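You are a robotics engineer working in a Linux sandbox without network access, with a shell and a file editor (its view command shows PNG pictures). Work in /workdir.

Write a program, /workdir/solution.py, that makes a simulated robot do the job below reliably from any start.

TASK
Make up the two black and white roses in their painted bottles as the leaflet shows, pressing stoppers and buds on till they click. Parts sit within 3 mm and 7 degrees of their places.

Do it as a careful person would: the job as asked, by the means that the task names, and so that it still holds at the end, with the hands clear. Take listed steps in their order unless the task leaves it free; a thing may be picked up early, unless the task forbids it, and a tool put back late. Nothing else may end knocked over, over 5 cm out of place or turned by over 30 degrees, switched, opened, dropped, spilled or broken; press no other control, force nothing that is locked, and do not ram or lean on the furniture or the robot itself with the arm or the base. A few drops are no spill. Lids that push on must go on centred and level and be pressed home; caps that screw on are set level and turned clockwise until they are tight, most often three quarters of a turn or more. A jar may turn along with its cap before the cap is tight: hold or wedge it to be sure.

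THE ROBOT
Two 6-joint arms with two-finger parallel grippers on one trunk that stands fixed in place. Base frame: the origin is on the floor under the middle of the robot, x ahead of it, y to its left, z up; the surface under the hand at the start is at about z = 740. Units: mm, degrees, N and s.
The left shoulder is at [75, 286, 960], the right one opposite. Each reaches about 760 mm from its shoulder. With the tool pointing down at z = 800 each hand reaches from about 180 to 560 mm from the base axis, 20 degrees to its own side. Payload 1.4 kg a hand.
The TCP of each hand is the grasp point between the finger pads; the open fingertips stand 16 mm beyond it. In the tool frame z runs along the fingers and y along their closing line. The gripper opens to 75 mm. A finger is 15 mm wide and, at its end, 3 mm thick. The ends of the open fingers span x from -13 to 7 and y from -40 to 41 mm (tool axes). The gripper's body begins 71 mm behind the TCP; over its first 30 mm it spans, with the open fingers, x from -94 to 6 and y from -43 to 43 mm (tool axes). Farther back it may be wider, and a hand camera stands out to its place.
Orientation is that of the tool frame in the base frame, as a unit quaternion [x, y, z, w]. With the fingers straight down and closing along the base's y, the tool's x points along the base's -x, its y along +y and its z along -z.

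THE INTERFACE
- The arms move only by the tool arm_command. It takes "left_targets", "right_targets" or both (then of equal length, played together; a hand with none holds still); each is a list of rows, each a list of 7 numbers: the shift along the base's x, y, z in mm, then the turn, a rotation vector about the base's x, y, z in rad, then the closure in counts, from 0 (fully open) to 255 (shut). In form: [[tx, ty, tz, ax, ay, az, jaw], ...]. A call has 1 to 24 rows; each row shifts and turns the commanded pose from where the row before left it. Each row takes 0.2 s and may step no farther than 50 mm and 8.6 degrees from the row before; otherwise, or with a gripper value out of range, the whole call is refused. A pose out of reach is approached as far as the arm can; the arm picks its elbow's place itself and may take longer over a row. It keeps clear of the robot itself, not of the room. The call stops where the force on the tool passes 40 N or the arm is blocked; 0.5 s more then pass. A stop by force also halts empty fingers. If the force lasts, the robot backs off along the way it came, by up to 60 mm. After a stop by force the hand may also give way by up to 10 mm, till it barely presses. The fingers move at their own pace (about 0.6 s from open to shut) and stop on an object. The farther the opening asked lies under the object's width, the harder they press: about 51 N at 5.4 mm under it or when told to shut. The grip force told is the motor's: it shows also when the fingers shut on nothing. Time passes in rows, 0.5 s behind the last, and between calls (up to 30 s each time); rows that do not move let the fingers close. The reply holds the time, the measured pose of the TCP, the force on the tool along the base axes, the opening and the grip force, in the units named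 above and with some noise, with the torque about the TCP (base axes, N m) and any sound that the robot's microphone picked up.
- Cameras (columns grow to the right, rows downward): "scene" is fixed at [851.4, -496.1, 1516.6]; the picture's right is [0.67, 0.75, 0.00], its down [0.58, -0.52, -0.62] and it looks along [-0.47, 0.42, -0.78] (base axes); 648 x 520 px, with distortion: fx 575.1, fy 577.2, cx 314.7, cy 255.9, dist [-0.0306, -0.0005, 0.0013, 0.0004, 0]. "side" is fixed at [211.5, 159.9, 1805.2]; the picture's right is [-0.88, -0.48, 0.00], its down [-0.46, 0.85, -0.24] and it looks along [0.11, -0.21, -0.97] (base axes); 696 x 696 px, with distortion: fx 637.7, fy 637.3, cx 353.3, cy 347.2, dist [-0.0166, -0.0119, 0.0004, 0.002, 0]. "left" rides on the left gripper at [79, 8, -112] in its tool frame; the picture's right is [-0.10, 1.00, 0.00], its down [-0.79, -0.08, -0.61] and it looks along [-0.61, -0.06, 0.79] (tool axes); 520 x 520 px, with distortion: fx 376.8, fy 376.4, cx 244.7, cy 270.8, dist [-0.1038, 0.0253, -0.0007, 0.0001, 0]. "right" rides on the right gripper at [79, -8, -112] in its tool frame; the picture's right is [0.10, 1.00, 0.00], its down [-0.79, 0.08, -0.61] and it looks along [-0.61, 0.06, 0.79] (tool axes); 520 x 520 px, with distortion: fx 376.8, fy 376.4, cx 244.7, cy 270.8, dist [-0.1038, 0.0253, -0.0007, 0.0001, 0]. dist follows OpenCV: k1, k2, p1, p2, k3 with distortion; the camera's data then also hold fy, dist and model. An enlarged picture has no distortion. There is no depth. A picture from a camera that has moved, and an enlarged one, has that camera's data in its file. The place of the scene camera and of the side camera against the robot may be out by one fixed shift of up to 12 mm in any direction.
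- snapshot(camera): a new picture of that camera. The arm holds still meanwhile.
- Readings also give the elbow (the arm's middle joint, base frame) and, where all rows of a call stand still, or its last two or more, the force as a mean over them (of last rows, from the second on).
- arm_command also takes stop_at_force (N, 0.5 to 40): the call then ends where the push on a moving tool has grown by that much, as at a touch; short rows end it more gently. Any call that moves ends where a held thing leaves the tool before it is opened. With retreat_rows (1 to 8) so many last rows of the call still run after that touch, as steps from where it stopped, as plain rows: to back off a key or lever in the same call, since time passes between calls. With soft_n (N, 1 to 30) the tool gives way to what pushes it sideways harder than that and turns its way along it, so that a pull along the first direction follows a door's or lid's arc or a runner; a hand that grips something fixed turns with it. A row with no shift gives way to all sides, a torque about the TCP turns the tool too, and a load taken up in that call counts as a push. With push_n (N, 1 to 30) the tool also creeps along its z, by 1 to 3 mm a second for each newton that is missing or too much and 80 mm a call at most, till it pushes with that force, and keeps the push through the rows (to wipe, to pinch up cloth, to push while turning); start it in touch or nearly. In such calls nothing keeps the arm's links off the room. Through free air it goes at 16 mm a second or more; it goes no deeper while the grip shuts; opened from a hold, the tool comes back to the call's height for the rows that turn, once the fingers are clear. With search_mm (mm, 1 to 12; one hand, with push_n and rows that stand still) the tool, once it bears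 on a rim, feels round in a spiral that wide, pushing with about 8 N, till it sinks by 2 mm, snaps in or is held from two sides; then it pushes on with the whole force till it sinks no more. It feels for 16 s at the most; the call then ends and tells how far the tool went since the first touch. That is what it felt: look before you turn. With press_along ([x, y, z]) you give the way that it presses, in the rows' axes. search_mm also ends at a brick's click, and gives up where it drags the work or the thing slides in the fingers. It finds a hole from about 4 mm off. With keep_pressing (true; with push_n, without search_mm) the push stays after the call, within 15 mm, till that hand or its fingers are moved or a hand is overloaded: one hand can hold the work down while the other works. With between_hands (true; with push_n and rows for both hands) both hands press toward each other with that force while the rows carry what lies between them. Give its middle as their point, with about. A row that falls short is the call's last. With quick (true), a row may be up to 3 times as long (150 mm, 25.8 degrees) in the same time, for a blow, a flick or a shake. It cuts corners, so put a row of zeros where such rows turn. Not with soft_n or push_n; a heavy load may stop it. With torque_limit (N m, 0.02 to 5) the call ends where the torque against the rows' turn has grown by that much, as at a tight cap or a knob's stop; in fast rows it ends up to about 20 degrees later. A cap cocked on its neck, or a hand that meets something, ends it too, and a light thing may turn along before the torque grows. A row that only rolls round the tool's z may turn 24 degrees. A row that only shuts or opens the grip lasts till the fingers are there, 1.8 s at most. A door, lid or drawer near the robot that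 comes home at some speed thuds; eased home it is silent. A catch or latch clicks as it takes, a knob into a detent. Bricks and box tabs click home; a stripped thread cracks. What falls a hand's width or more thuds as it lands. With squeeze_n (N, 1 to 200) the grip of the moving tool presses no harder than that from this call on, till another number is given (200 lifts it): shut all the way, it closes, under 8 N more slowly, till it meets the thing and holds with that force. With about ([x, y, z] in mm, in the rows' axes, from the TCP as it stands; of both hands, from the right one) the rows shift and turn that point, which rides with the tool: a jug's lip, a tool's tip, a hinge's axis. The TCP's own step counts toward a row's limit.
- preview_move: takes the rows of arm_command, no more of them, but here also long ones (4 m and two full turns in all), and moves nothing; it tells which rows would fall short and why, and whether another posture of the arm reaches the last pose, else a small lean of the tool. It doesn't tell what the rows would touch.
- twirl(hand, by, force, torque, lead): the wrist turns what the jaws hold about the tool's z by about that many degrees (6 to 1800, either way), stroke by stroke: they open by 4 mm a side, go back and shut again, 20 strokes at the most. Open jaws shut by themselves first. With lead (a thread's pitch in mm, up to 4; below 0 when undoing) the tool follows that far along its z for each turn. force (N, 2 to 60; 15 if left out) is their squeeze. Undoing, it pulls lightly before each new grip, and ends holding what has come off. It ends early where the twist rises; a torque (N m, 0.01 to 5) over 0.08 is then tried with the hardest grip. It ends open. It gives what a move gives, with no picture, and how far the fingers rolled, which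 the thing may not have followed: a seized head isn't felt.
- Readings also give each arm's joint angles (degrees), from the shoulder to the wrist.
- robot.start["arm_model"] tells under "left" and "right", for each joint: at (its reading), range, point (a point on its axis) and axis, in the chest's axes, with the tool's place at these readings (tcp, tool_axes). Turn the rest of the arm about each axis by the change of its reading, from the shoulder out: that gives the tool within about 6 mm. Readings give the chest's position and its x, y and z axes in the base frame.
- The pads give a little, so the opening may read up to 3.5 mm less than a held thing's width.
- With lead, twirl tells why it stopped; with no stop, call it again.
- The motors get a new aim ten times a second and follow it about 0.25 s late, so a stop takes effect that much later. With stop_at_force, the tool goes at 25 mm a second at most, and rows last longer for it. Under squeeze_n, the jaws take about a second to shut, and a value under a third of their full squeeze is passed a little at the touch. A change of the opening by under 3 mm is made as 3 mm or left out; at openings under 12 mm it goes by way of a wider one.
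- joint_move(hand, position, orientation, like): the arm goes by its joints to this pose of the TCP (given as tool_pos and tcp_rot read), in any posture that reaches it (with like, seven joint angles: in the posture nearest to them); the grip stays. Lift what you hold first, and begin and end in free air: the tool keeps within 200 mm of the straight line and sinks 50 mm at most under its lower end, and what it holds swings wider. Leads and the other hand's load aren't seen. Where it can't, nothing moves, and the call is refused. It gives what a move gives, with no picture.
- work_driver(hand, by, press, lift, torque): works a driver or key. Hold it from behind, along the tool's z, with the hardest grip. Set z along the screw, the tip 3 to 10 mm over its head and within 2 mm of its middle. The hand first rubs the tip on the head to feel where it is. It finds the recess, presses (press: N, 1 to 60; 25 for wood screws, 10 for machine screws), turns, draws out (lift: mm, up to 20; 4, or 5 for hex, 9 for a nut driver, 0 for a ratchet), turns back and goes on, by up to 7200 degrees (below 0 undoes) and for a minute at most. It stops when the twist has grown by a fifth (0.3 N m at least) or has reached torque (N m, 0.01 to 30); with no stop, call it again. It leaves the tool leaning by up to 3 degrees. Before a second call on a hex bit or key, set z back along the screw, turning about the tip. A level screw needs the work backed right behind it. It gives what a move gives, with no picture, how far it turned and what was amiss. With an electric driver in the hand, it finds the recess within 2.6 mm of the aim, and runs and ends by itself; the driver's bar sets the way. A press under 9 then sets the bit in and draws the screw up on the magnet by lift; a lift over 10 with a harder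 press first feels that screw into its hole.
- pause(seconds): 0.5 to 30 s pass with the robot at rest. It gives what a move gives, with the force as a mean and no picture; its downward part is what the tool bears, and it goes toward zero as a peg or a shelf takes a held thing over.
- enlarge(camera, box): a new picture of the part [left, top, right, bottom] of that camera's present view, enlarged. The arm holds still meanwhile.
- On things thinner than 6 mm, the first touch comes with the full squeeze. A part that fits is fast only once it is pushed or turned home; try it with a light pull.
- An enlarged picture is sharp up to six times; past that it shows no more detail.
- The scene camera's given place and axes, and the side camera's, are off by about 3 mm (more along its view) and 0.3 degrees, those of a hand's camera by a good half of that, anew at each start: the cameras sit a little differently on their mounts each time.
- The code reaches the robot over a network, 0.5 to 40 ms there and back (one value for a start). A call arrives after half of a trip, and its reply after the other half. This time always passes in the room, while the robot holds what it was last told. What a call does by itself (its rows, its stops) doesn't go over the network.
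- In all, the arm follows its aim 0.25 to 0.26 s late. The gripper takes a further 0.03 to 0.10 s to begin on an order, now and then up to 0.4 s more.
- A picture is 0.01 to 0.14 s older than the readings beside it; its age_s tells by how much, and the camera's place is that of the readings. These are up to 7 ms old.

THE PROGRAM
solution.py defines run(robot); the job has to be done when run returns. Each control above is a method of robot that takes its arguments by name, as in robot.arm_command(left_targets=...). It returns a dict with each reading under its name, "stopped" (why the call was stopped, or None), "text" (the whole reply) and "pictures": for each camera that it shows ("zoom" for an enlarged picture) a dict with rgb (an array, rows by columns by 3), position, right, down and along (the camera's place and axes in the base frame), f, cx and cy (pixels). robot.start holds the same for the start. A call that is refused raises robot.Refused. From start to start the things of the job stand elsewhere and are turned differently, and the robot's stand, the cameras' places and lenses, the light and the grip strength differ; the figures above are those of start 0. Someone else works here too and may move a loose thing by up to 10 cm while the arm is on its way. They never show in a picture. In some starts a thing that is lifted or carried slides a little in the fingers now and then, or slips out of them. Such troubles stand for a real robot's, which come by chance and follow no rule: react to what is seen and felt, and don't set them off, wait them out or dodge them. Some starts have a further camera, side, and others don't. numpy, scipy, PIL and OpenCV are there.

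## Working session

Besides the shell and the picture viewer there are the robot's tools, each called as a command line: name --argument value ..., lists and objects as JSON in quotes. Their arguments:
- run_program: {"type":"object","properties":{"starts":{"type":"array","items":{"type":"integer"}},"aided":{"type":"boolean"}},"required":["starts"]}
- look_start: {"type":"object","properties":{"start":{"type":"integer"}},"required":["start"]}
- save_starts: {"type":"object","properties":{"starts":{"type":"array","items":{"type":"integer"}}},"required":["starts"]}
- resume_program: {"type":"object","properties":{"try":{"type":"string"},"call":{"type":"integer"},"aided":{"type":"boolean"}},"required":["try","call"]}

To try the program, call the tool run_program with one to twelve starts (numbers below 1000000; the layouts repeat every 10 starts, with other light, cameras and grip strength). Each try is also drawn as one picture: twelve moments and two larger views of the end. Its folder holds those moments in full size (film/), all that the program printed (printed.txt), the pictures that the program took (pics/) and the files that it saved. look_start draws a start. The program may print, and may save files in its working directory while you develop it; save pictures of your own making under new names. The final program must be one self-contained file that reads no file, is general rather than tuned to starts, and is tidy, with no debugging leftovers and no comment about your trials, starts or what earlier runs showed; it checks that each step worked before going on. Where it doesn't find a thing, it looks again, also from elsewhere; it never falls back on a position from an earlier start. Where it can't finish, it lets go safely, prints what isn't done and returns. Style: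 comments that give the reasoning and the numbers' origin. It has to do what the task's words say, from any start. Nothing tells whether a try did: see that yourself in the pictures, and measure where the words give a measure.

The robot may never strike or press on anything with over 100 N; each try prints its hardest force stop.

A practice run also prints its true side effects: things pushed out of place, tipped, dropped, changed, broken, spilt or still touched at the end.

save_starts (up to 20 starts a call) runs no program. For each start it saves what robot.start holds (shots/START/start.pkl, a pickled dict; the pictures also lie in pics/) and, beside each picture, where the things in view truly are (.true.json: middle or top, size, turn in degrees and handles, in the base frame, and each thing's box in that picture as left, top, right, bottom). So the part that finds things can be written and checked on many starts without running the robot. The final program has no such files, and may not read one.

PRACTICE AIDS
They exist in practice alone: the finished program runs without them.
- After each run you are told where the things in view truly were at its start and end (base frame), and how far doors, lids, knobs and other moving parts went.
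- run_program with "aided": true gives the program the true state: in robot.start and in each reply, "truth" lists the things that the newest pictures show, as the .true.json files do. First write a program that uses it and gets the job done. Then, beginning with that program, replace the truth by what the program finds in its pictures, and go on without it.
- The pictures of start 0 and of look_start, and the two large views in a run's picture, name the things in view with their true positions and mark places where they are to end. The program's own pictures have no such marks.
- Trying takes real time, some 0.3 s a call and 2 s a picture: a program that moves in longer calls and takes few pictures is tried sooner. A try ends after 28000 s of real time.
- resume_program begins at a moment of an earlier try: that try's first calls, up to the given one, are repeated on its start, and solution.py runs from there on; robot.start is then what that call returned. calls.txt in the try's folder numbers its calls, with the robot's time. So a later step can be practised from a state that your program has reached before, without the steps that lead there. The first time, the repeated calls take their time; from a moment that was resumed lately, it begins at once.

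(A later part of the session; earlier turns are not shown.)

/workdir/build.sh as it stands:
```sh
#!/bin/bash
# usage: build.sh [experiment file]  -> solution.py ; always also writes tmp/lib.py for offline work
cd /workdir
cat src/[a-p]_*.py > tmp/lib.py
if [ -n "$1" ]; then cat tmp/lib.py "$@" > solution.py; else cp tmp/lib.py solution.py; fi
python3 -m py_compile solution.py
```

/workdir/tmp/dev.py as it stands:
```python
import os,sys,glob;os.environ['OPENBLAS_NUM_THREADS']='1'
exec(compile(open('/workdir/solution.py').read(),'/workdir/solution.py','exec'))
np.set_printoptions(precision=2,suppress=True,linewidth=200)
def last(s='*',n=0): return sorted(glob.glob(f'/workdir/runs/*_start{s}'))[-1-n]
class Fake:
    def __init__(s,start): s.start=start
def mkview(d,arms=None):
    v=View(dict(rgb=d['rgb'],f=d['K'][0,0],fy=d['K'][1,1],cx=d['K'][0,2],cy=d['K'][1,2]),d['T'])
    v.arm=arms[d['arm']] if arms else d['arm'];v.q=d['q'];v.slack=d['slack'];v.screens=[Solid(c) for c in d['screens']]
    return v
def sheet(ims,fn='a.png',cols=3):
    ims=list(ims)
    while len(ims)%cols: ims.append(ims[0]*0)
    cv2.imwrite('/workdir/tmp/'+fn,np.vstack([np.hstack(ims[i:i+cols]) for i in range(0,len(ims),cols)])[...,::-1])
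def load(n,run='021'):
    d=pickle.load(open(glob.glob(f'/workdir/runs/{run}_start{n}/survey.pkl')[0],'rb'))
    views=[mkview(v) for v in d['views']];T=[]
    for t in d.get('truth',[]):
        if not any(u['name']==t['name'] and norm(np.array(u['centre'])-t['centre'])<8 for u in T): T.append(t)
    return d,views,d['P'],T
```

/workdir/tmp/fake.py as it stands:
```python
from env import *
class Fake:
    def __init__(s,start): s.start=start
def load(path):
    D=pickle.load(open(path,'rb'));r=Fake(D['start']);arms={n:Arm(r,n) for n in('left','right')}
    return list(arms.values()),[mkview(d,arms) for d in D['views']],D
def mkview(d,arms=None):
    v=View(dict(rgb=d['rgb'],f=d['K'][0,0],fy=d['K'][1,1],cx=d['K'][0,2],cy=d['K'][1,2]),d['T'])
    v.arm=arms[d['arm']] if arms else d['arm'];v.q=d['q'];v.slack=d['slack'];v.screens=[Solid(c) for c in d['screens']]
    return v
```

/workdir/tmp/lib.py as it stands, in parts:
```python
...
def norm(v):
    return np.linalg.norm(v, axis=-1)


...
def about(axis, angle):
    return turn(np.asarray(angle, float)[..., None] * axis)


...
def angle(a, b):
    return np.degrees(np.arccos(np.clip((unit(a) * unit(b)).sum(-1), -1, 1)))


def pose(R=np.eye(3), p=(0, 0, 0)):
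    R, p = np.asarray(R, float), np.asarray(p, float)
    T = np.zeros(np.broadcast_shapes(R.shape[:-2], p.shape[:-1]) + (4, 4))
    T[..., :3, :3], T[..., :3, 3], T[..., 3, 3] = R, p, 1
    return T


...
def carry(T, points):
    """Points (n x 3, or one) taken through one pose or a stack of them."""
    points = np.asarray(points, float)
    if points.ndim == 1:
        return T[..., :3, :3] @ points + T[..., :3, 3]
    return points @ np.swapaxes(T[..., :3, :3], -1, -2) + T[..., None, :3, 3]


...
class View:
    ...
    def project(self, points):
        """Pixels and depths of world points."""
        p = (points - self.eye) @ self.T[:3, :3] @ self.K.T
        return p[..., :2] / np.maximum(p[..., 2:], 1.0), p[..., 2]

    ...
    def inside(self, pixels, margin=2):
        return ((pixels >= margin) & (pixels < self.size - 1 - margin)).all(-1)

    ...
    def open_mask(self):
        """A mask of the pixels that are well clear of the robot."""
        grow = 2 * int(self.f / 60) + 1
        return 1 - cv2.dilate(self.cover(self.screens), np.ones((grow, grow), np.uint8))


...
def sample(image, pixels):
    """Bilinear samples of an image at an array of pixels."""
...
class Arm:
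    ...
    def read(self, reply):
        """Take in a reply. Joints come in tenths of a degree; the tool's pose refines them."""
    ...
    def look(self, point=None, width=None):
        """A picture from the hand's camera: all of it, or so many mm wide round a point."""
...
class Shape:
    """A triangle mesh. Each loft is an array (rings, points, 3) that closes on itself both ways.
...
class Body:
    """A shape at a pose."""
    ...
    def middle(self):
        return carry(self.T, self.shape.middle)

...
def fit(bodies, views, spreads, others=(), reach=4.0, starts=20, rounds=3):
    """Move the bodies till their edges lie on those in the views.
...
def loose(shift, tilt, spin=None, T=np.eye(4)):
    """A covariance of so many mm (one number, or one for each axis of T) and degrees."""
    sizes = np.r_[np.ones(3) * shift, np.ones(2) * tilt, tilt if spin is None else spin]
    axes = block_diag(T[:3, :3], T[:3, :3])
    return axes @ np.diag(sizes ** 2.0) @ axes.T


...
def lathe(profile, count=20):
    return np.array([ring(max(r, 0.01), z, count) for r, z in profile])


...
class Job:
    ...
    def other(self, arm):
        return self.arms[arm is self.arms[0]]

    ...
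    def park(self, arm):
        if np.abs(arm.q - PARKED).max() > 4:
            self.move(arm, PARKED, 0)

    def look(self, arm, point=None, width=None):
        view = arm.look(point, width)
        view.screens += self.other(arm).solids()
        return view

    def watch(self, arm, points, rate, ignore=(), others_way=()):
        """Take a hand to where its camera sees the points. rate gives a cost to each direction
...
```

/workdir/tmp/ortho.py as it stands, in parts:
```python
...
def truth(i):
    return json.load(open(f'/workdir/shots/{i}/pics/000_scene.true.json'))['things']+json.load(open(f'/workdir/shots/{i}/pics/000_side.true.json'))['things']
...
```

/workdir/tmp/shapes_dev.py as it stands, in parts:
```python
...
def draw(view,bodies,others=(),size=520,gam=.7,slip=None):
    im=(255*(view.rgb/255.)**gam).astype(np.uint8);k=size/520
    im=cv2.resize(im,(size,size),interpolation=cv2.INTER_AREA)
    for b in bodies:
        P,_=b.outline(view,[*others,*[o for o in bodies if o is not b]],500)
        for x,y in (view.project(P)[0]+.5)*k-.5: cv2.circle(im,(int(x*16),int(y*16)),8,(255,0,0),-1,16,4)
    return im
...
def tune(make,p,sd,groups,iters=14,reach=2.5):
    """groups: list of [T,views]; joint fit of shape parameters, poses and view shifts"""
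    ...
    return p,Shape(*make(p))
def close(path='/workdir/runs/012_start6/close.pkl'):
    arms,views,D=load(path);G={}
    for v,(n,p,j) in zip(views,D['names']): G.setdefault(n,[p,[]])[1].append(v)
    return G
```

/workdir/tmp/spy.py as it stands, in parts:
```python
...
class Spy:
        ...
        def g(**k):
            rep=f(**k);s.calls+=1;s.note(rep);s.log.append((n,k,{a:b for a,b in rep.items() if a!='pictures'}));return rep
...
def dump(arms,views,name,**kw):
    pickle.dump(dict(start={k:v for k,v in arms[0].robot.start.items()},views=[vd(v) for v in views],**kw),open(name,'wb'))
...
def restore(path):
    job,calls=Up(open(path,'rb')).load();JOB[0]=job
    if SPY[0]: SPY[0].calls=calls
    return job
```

View /workdir/tmp/a.png

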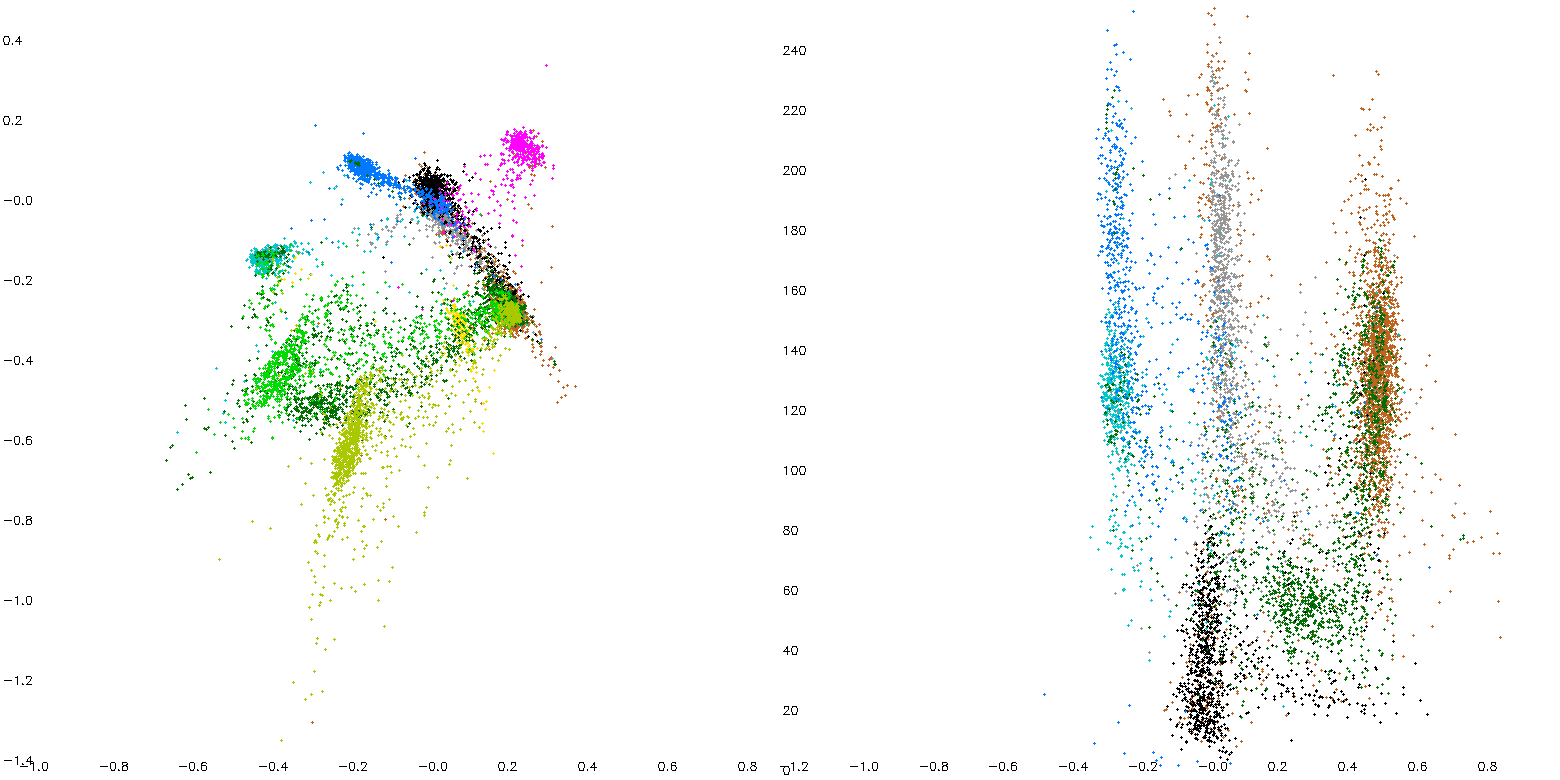

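```bash
cd /workdir && cat > tmp/t.py <<'E'
from dev import *
d=pickle.load(open('/workdir/runs/012_start6/close.pkl','rb'));print(d.keys(),len(d['views']))
V=[mkview(v) for v in d['views']];ims=[]
for c in ((483,329,757),(292,-140,757)):
    for i,v in enumerate(V):
        px,z=v.project(np.array(c,float))
        if v.inside(px,60) and v.f>600:
            h=int(v.f*24/z);M=np.array([[200/h,0,200-200/h*px[0]],[0,200/h,200-200/h*px[1]]])
            im=cv2.warpAffine(v.rgb,M,(400,400),flags=cv2.INTER_CUBIC);im=(255*(im/255.)**(.55 if c[1]>0 else 1.2)).astype(np.uint8);cv2.putText(im,str(i),(5,20),0,.7,(255,255,0),2);ims.append(im)
sheet(ims,cols=4);print(len(ims))
E
cd tmp && python3 t.py; cat shapes_dev.py | head -70
```

```text
dict_keys(['start', 'views', 'names']) 60
from fake import *
def lathe_(profile,count=20):
    return np.array([ring(max(r,.01),z,count) for r,z in profile])
def slab(outline,low,high):
    o=np.array(outline,float);m=o.mean(0)
    return np.array([np.c_[m+(o-m)*s,np.full(len(o),z)] for s,z in((1e-3,low),(1,low),(1,high),(1e-3,high))])
def rect(a,b,c=(0,0)): return np.array([(a,b),(-a,b),(-a,-b),(a,-b)])/2+c
def tube(ro,ri,lo,hi,n=20): return lathe([(ri,lo),(ro,lo),(ro,hi),(ri,hi)],n)
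def cup(n,p):
    H,z0,dip,spi,th,hr,hh,br=p[:8];rs=p[8:]
    u=np.tile((np.arange(8)-4)/4,n);a=np.arange(8*n)*np.pi/4/n-np.pi/n
    t=np.array([0,.08,.22,.45,.72,1.])
    f=t[:,None]*(1-dip*u**2*t[:,None]);z=z0+(H-z0)*f
    r=np.interp(f,t,rs)+spi*np.where(u==-1,0,u)*f
    o=np.stack([r*np.cos(a),r*np.sin(a),z],-1);i=np.stack([(r-th)*np.cos(a),(r-th)*np.sin(a),z+th*(1-t[:,None])],-1)
    i[0,:,:2]*=.9
    return [tube(hr,br,0,hh),np.concatenate([o,i[::-1]])]
def draw(view,bodies,others=(),size=520,gam=.7,slip=None):
    im=(255*(view.rgb/255.)**gam).astype(np.uint8);k=size/520
    im=cv2.resize(im,(size,size),interpolation=cv2.INTER_AREA)
    for b in bodies:
        P,_=b.outline(view,[*others,*[o for o in bodies if o is not b]],500)
        for x,y in (view.project(P)[0]+.5)*k-.5: cv2.circle(im,(int(x*16),int(y*16)),8,(255,0,0),-1,16,4)
    return im
def sheet(ims,fn,cols=3):
    ims=list(ims)
    while len(ims)%cols: ims.append(ims[0]*0)
    cv2.imwrite('/workdir/tmp/'+fn,np.vstack([np.hstack(ims[i:i+cols]) for i in range(0,len(ims),cols)])[...,::-1])
def tune(make,p,sd,groups,iters=14,reach=2.5):
    """groups: list of [T,views]; joint fit of shape parameters, poses and view shifts"""
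    p=np.array(p,float);p0=p.copy();sd=np.array(sd,float);n=len(p)
    nv=sum(len(g[1]) for g in groups);N=n+6*len(groups)+2*nv;tot=np.zeros(2*nv)
    for it in range(iters):
        S=Shape(*make(p));dV=[]
        for k in range(n):
            q=p.copy();q[k]+=1e-3;dV.append((np.vstack([l.reshape(-1,3) for l in make(q)])-S.vertices)/1e-3)
        dV=np.array(dV);rows=[];vi=0
        from scipy.spatial import cKDTree
        tree=cKDTree(S.vertices)
        for gi,g in enumerate(groups):
            b=Body(S,g[0])
            for v in g[1]:
                P,W=b.outline(v,g[2] if len(g)>2 else (),600)
                if len(P)<8: vi+=1;continue
                ac,wh,st,px=nearby_edges(v,P,W,reach)
                L=carry(inv(g[0]),P);a,c=S.vertices[S.ends.T];d=c-a
                t=np.clip(((L[:,None]-a)*d).sum(2)/(d*d).sum(1),0,1);e=norm(a+t[...,None]*d-L[:,None]).argmin(1);t=t[np.arange(len(L)),e][:,None]
                D=dV[:,S.ends[e,0]]*(1-t)+dV[:,S.ends[e,1]]*t
                A=np.zeros((len(P),N));A[:,:n]=((D@g[0][:3,:3].T)*ac).sum(2).T
                A[:,n+6*gi:][:,:6]=np.c_[ac,np.radians(np.cross(P-g[0][:3,3],ac))]
                A[:,n+6*len(groups)+2*vi:][:,:2]=ac@v.T[:3,:2];vi+=1
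                rows.append((A,wh,st,px))
        A,wh,st,px=map(np.concatenate,zip(*rows))
        w=np.maximum(np.hypot(.08,.5*px),reach*.4*.75**it);like=st*np.exp(-.5*(wh/w[:,None])**2);T=like.sum(1);k=1/(.15+T)/w**2/8
        pr=np.r_[1/sd**2,np.tile([1e-3,1e-3,1e-3,1e-2,1e-2,1e-3],len(groups)),np.full(2*nv,1/1.**2)]
        x=np.linalg.solve((A.T*k*T)@A+np.diag(pr),A.T@(k*(like*wh).sum(1))-pr*np.r_[p-p0,np.zeros(6*len(groups)),tot])
        p+=x[:n];vi=0;tot+=x[n+6*len(groups):]
        for gi,g in enumerate(groups):
            g[0]=nudged(g[0],x[n+6*gi:][:6])
            for v in g[1]: v.T=shifted(v.T,-v.T[:3,:2]@x[n+6*len(groups)+2*vi:][:2]);vi+=1
    print('p',p.round(2).tolist(),'met',((st*(abs(wh)<2*w[:,None])).max(1)).mean().round(2),'slips',tot.std().round(2))
    for g in groups: print('   ',g[0][:3,3],'tilt',angle(g[0][:3,2],Z).round(1),'yaw',np.degrees(np.arctan2(g[0][1,0],g[0][0,0])).round(1))
    return p,Shape(*make(p))
def close(path='/workdir/runs/012_start6/close.pkl'):
    arms,views,D=load(path);G={}
    for v,(n,p,j) in zip(views,D['names']): G.setdefault(n,[p,[]])[1].append(v)
    return GTraceback (most recent call last):
  File "/workdir/tmp/t.py", line 10, in <module>
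    sheet(ims,cols=4);print(len(ims))
    ~~~~~^^^^^^^^^^^^
  File "/workdir/tmp/dev.py", line 14, in sheet
    cv2.imwrite('/workdir/tmp/'+fn,np.vstack([np.hstack(ims[i:i+cols]) for i in range(0,len(ims),cols)])[...,::-1])
                                   ~~~~~~~~~^^^^^^^^^^^^^^^^^^^^^^^^^^^^^^^^^^^^^^^^^^^^^^^^^^^^^^^^^^^^
    return _nx.concatenate(arrs, 0, dtype=dtype, casting=casting)
           ~~~~~~~~~~~~~~~^^^^^^^^^^^^^^^^^^^^^^^^^^^^^^^^^^^^^^^
ValueError: need at least one array to concatenate
```

View /workdir/tmp/a.png

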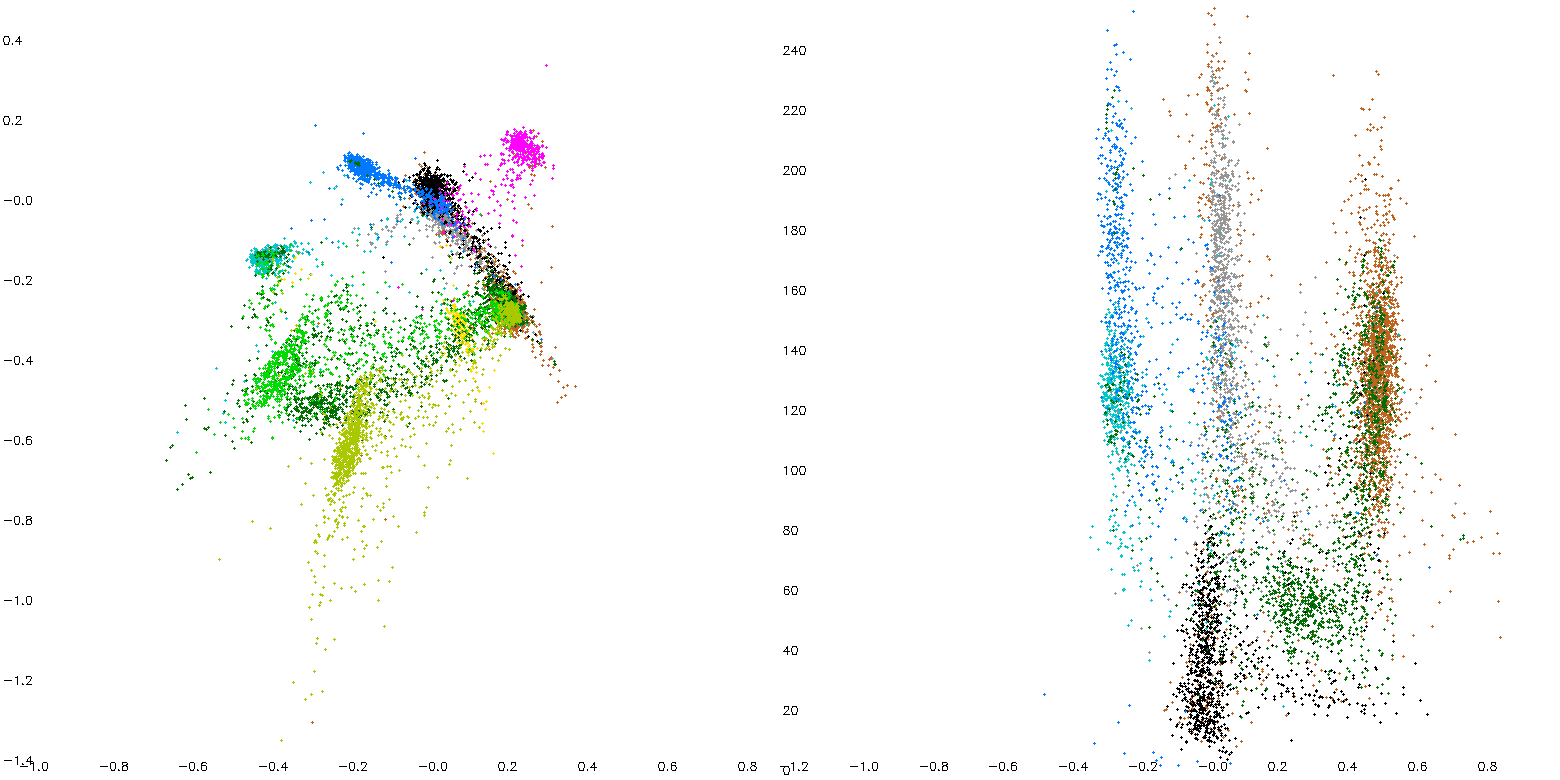

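```bash
cd /workdir && cat > tmp/t.py <<'E'
from dev import *
names={}
ims=[]
for n in range(30,40):
    d,V,P,T=load(n)
    for t in T: names.setdefault((t['name'],tuple(t['size'])),0);names[(t['name'],tuple(t['size']))]+=1
    print(n,len(T),[(t['centre'],t['tilt'],t['yaw']) for t in T if t['name']=='rose bud'])
    for t in T:
        if t['name']=='rose bud' and len(ims)<32:
            c=np.array(t['centre'],float);k=0
            for v in sorted(V,key=lambda v:norm(v.eye-c)):
                px,z=v.project(c)
                if v.inside(px,25) and z>0 and sample(v.open_mask(),px[None])[0] and k<4:
                    k+=1;h=v.f*24/z;M=np.array([[100/h,0,100-100/h*px[0]],[0,100/h,100-100/h*px[1]]])
                    im=cv2.warpAffine(v.rgb,M,(200,200),flags=cv2.INTER_CUBIC);ims.append((255*(im/255.)**(.55 if c[1]>0 else 1.2)).astype(np.uint8))
print(names)
sheet(ims,cols=8)
E
cd tmp && python3 t.py
```

```text
30 16 []
31 16 []
32 16 []
33 16 []
34 16 []
35 16 []
36 16 []
37 16 []
38 16 []
39 16 []
{('bud bottle', (45.0, 45.0, 115.0)): 10, ('leaf sprig', (75.0, 20.0, 29.0)): 20, ('stem sleeve', (12.0, 12.0, 28.0)): 20, ('calyx', (23.0, 23.0, 10.0)): 20, ('large petal cup', (55.0, 55.0, 27.0)): 20, ('medium petal cup', (42.0, 42.0, 27.0)): 20, ('small petal cup', (29.0, 29.0, 25.0)): 20, ('bud bottle', (45.0, 45.0, 95.0)): 10, ('name plate', (50.0, 4.0, 40.0)): 10, ('stopper stem', (25.0, 25.0, 115.0)): 10}Traceback (most recent call last):
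  File "/workdir/tmp/t.py", line 17, in <module>
    sheet(ims,cols=8)
    ~~~~~^^^^^^^^^^^^
  File "/workdir/tmp/dev.py", line 14, in sheet
    cv2.imwrite('/workdir/tmp/'+fn,np.vstack([np.hstack(ims[i:i+cols]) for i in range(0,len(ims),cols)])[...,::-1])
                                   ~~~~~~~~~^^^^^^^^^^^^^^^^^^^^^^^^^^^^^^^^^^^^^^^^^^^^^^^^^^^^^^^^^^^^
    return _nx.concatenate(arrs, 0, dtype=dtype, casting=casting)
           ~~~~~~~~~~~~~~~^^^^^^^^^^^^^^^^^^^^^^^^^^^^^^^^^^^^^^^
ValueError: need at least one array to concatenate
```

```bash
cd /workdir && cat > tmp/e10.py <<'E'
def run(robot):
    robot=SPY[0]=Spy(robot);job=restore('/workdir/runs/017_start26/ck/81.pkl');views=[]
    for p,arm in zip(job.bench.parts[-2:],job.arms):
        job.park(job.other(arm))
        a=p.T[:3,2];s=np.cross(a,Z)
        for w in (a+.55*Z,-a+.55*Z,Z,s+Z,-s+Z,a+s+Z,-a-s+Z):
            try: job.watch(arm,p.middle[None],lambda ways:2*angle(ways,w),[p])
            except Trouble as e: print(e);continue
            views.append(job.look(arm,p.middle,45))
    dump(job.arms,views,'bud.pkl',T=[p.T for p in job.bench.parts[-2:]])
    print([t for t in robot.truth.values() if 'rose' in t['name']])
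E
./build.sh tmp/spy.py tmp/e10.py
```

```text
(no output)
```

resume_program --try "017_start26" --call 81 --aided true

```text
start 26: the program ran to its end; ended at 228 s after 33 calls; force stops 0; side effects: none; picture: runs/022_start26/film.png
truly, at the start (base frame, mm): bud bottle middle [518.0, 114.0, 806.0], turned 82.0 degrees; leaf sprig middle [573.0, 282.0, 763.0], turned -83.0 degrees; stem sleeve middle [364.0, -334.0, 763.0], turned 148.0 degrees; calyx middle [370.0, 119.0, 754.0], turned 60.0 degrees; large petal cup middle [440.0, -195.0, 762.0], turned 143.0 degrees; medium petal cup middle [460.0, 238.0, 762.0], turned -129.0 degrees; small petal cup middle [501.0, -407.0, 752.0], turned 24.0 degrees; bud bottle middle [566.0, -122.0, 796.0], turned 117.0 degrees; leaf sprig middle [392.0, -133.0, 763.0], turned -2.0 degrees; stem sleeve middle [473.0, 184.0, 763.0], turned -25.0 degrees; calyx middle [404.0, -281.0, 754.0], turned 30.0 degrees; large petal cup middle [295.0, 219.0, 762.0], turned 73.0 degrees; medium petal cup middle [643.0, -270.0, 753.0], turned -178.0 degrees; small petal cup middle [273.0, 85.0, 753.0], turned 143.0 degrees; name plate middle [545.0, -5.0, 772.0], turned -90.0 degrees; stopper stem middle [525.0, 235.0, 809.0], turned -90.0 degrees
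truly, at the end (base frame, mm): bud bottle middle [518.0, 114.0, 806.0], turned 82.0 degrees; leaf sprig middle [573.0, 282.0, 763.0], turned -83.0 degrees; stem sleeve middle [364.0, -334.0, 763.0], turned 148.0 degrees; calyx middle [370.0, 119.0, 754.0], turned 60.0 degrees; large petal cup middle [440.0, -195.0, 762.0], turned 143.0 degrees; medium petal cup middle [460.0, 238.0, 762.0], turned -129.0 degrees; small petal cup middle [501.0, -407.0, 752.0], turned 24.0 degrees; bud bottle middle [566.0, -122.0, 796.0], turned 117.0 degrees; leaf sprig middle [392.0, -133.0, 763.0], turned -2.0 degrees; stem sleeve middle [473.0, 184.0, 763.0], turned -25.0 degrees; calyx middle [404.0, -281.0, 754.0], turned 30.0 degrees; large petal cup middle [295.0, 219.0, 762.0], turned 73.0 degrees; medium petal cup middle [643.0, -270.0, 753.0], turned -178.0 degrees; small petal cup middle [273.0, 85.0, 753.0], turned 143.0 degrees; name plate middle [545.0, -5.0, 772.0], turned -90.0 degrees; stopper stem middle [525.0, 235.0, 809.0], turned -90.0 degrees
[]
```

```bash
cd /workdir && cat > tmp/t.py <<'E'
from dev import *
d=pickle.load(open(last(26)+'/bud.pkl','rb'));V=[mkview(v) for v in d['views']]
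sheet([cv2.resize((255*(v.rgb/255.)**(.55 if v.arm=='left' else 1.2)).astype(np.uint8),(300,300),interpolation=cv2.INTER_AREA) for v in V],cols=5)
E
cd tmp && python3 t.py
```

```text
(no output)
```

View /workdir/tmp/a.png

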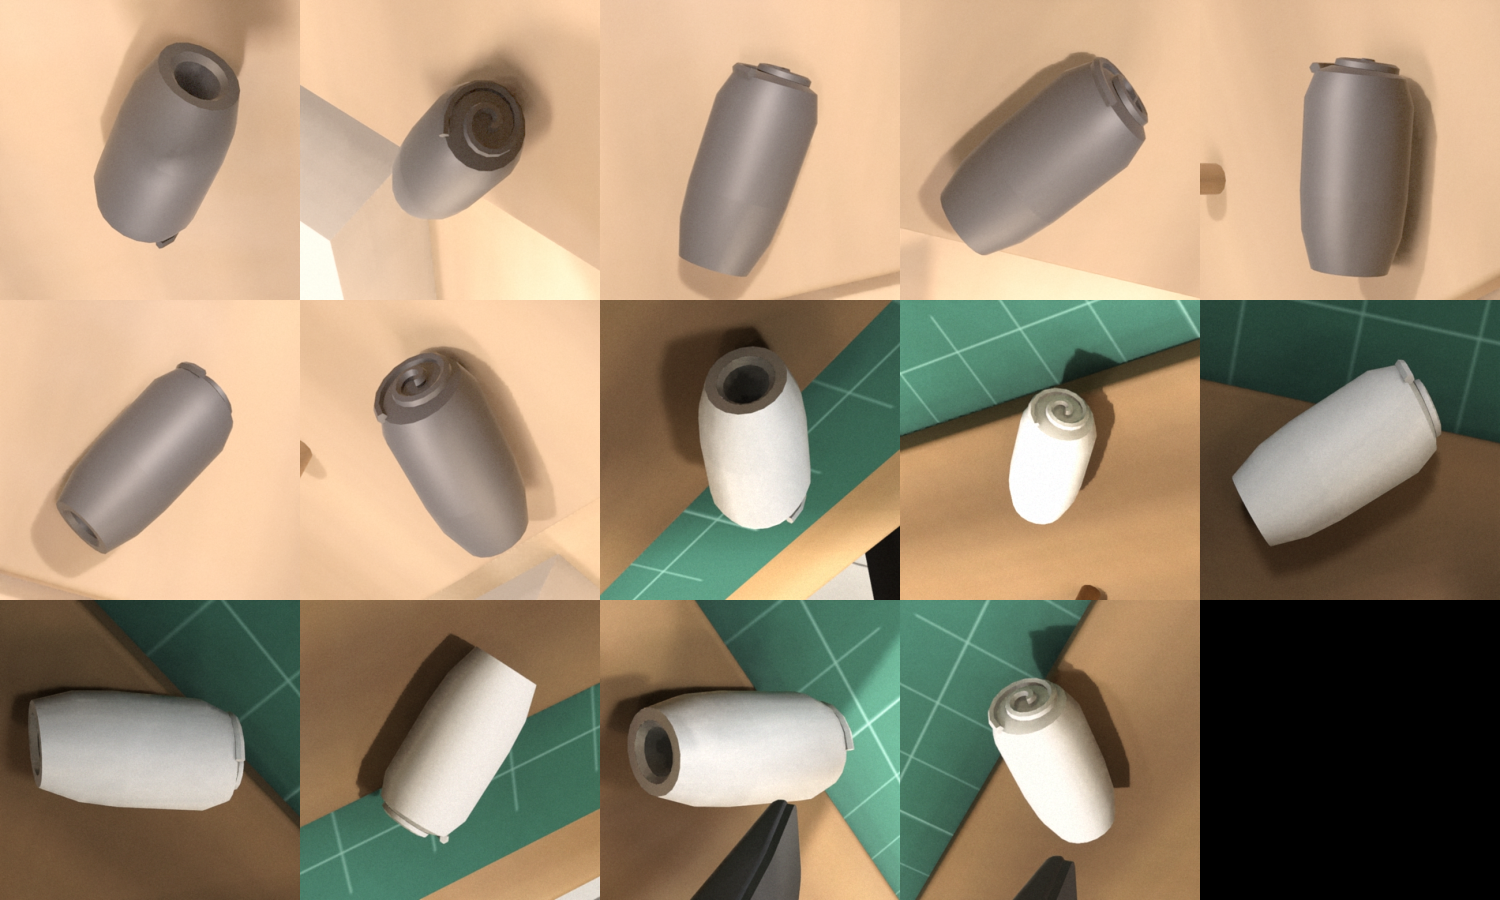

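```bash
cd /workdir && cat > tmp/t.py <<'E'
from dev import *
src=open('shapes_dev.py').read();exec(src[src.index('def draw'):src.index('def sheet')]);exec(src[src.index('def tune'):src.index('def close')])
d=pickle.load(open(last(26)+'/bud.pkl','rb'));V=[mkview(v) for v in d['views']]
def make(p):
    r0,r1,z1,r2,z2,r3,z3,r4,z4,rh=p
    return [lathe([(3.5,12),(3.5,.8),(rh,0),(r0,0),(r1,z1),(r2,z2),(r3,z3),(r4,z3),(r4,z4),(0,z4),(0,12)])]
p=[6.3,8.3,8,8.3,26,6.6,30.5,5,32,4.3];S=Shape(*make(p));G=[]
for T,vs in zip(d['T'],(V[:7],V[7:])):
    best=[]
    for f in (0,180):
        m=carry(T,13*Z);R=T[:3,:3]@about(X,f);b=Body(S,pose(R,m-R@S.middle));fit([b],vs,[loose(3,8)],reach=6,starts=40,rounds=4);best.append((b.support,b.T));print(f,b.support)
    G.append([max(best,key=lambda t:t[0])[1],vs])
p,S=tune(make,p,[1,1,2,1,2,1,2,1,1,1],G)
sheet([draw(v,[Body(S,g[0])],size=300) for g in G for v in g[1][:5]],cols=5)
E
cd tmp && python3 t.py
```

```text
0 0.4833064037472454
180 0.6177317639017004
0 0.4658508129171133
180 0.6646676462526565
p [6.21, 8.39, 7.63, 8.57, 25.99, 6.6, 30.86, 4.92, 31.81, 4.42] met 0.74 slips 0.62
    [487.03 344.02 757.27] tilt 90.0 yaw -26.1
    [ 298.42 -151.77  758.55] tilt 89.9 yaw -138.4
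```

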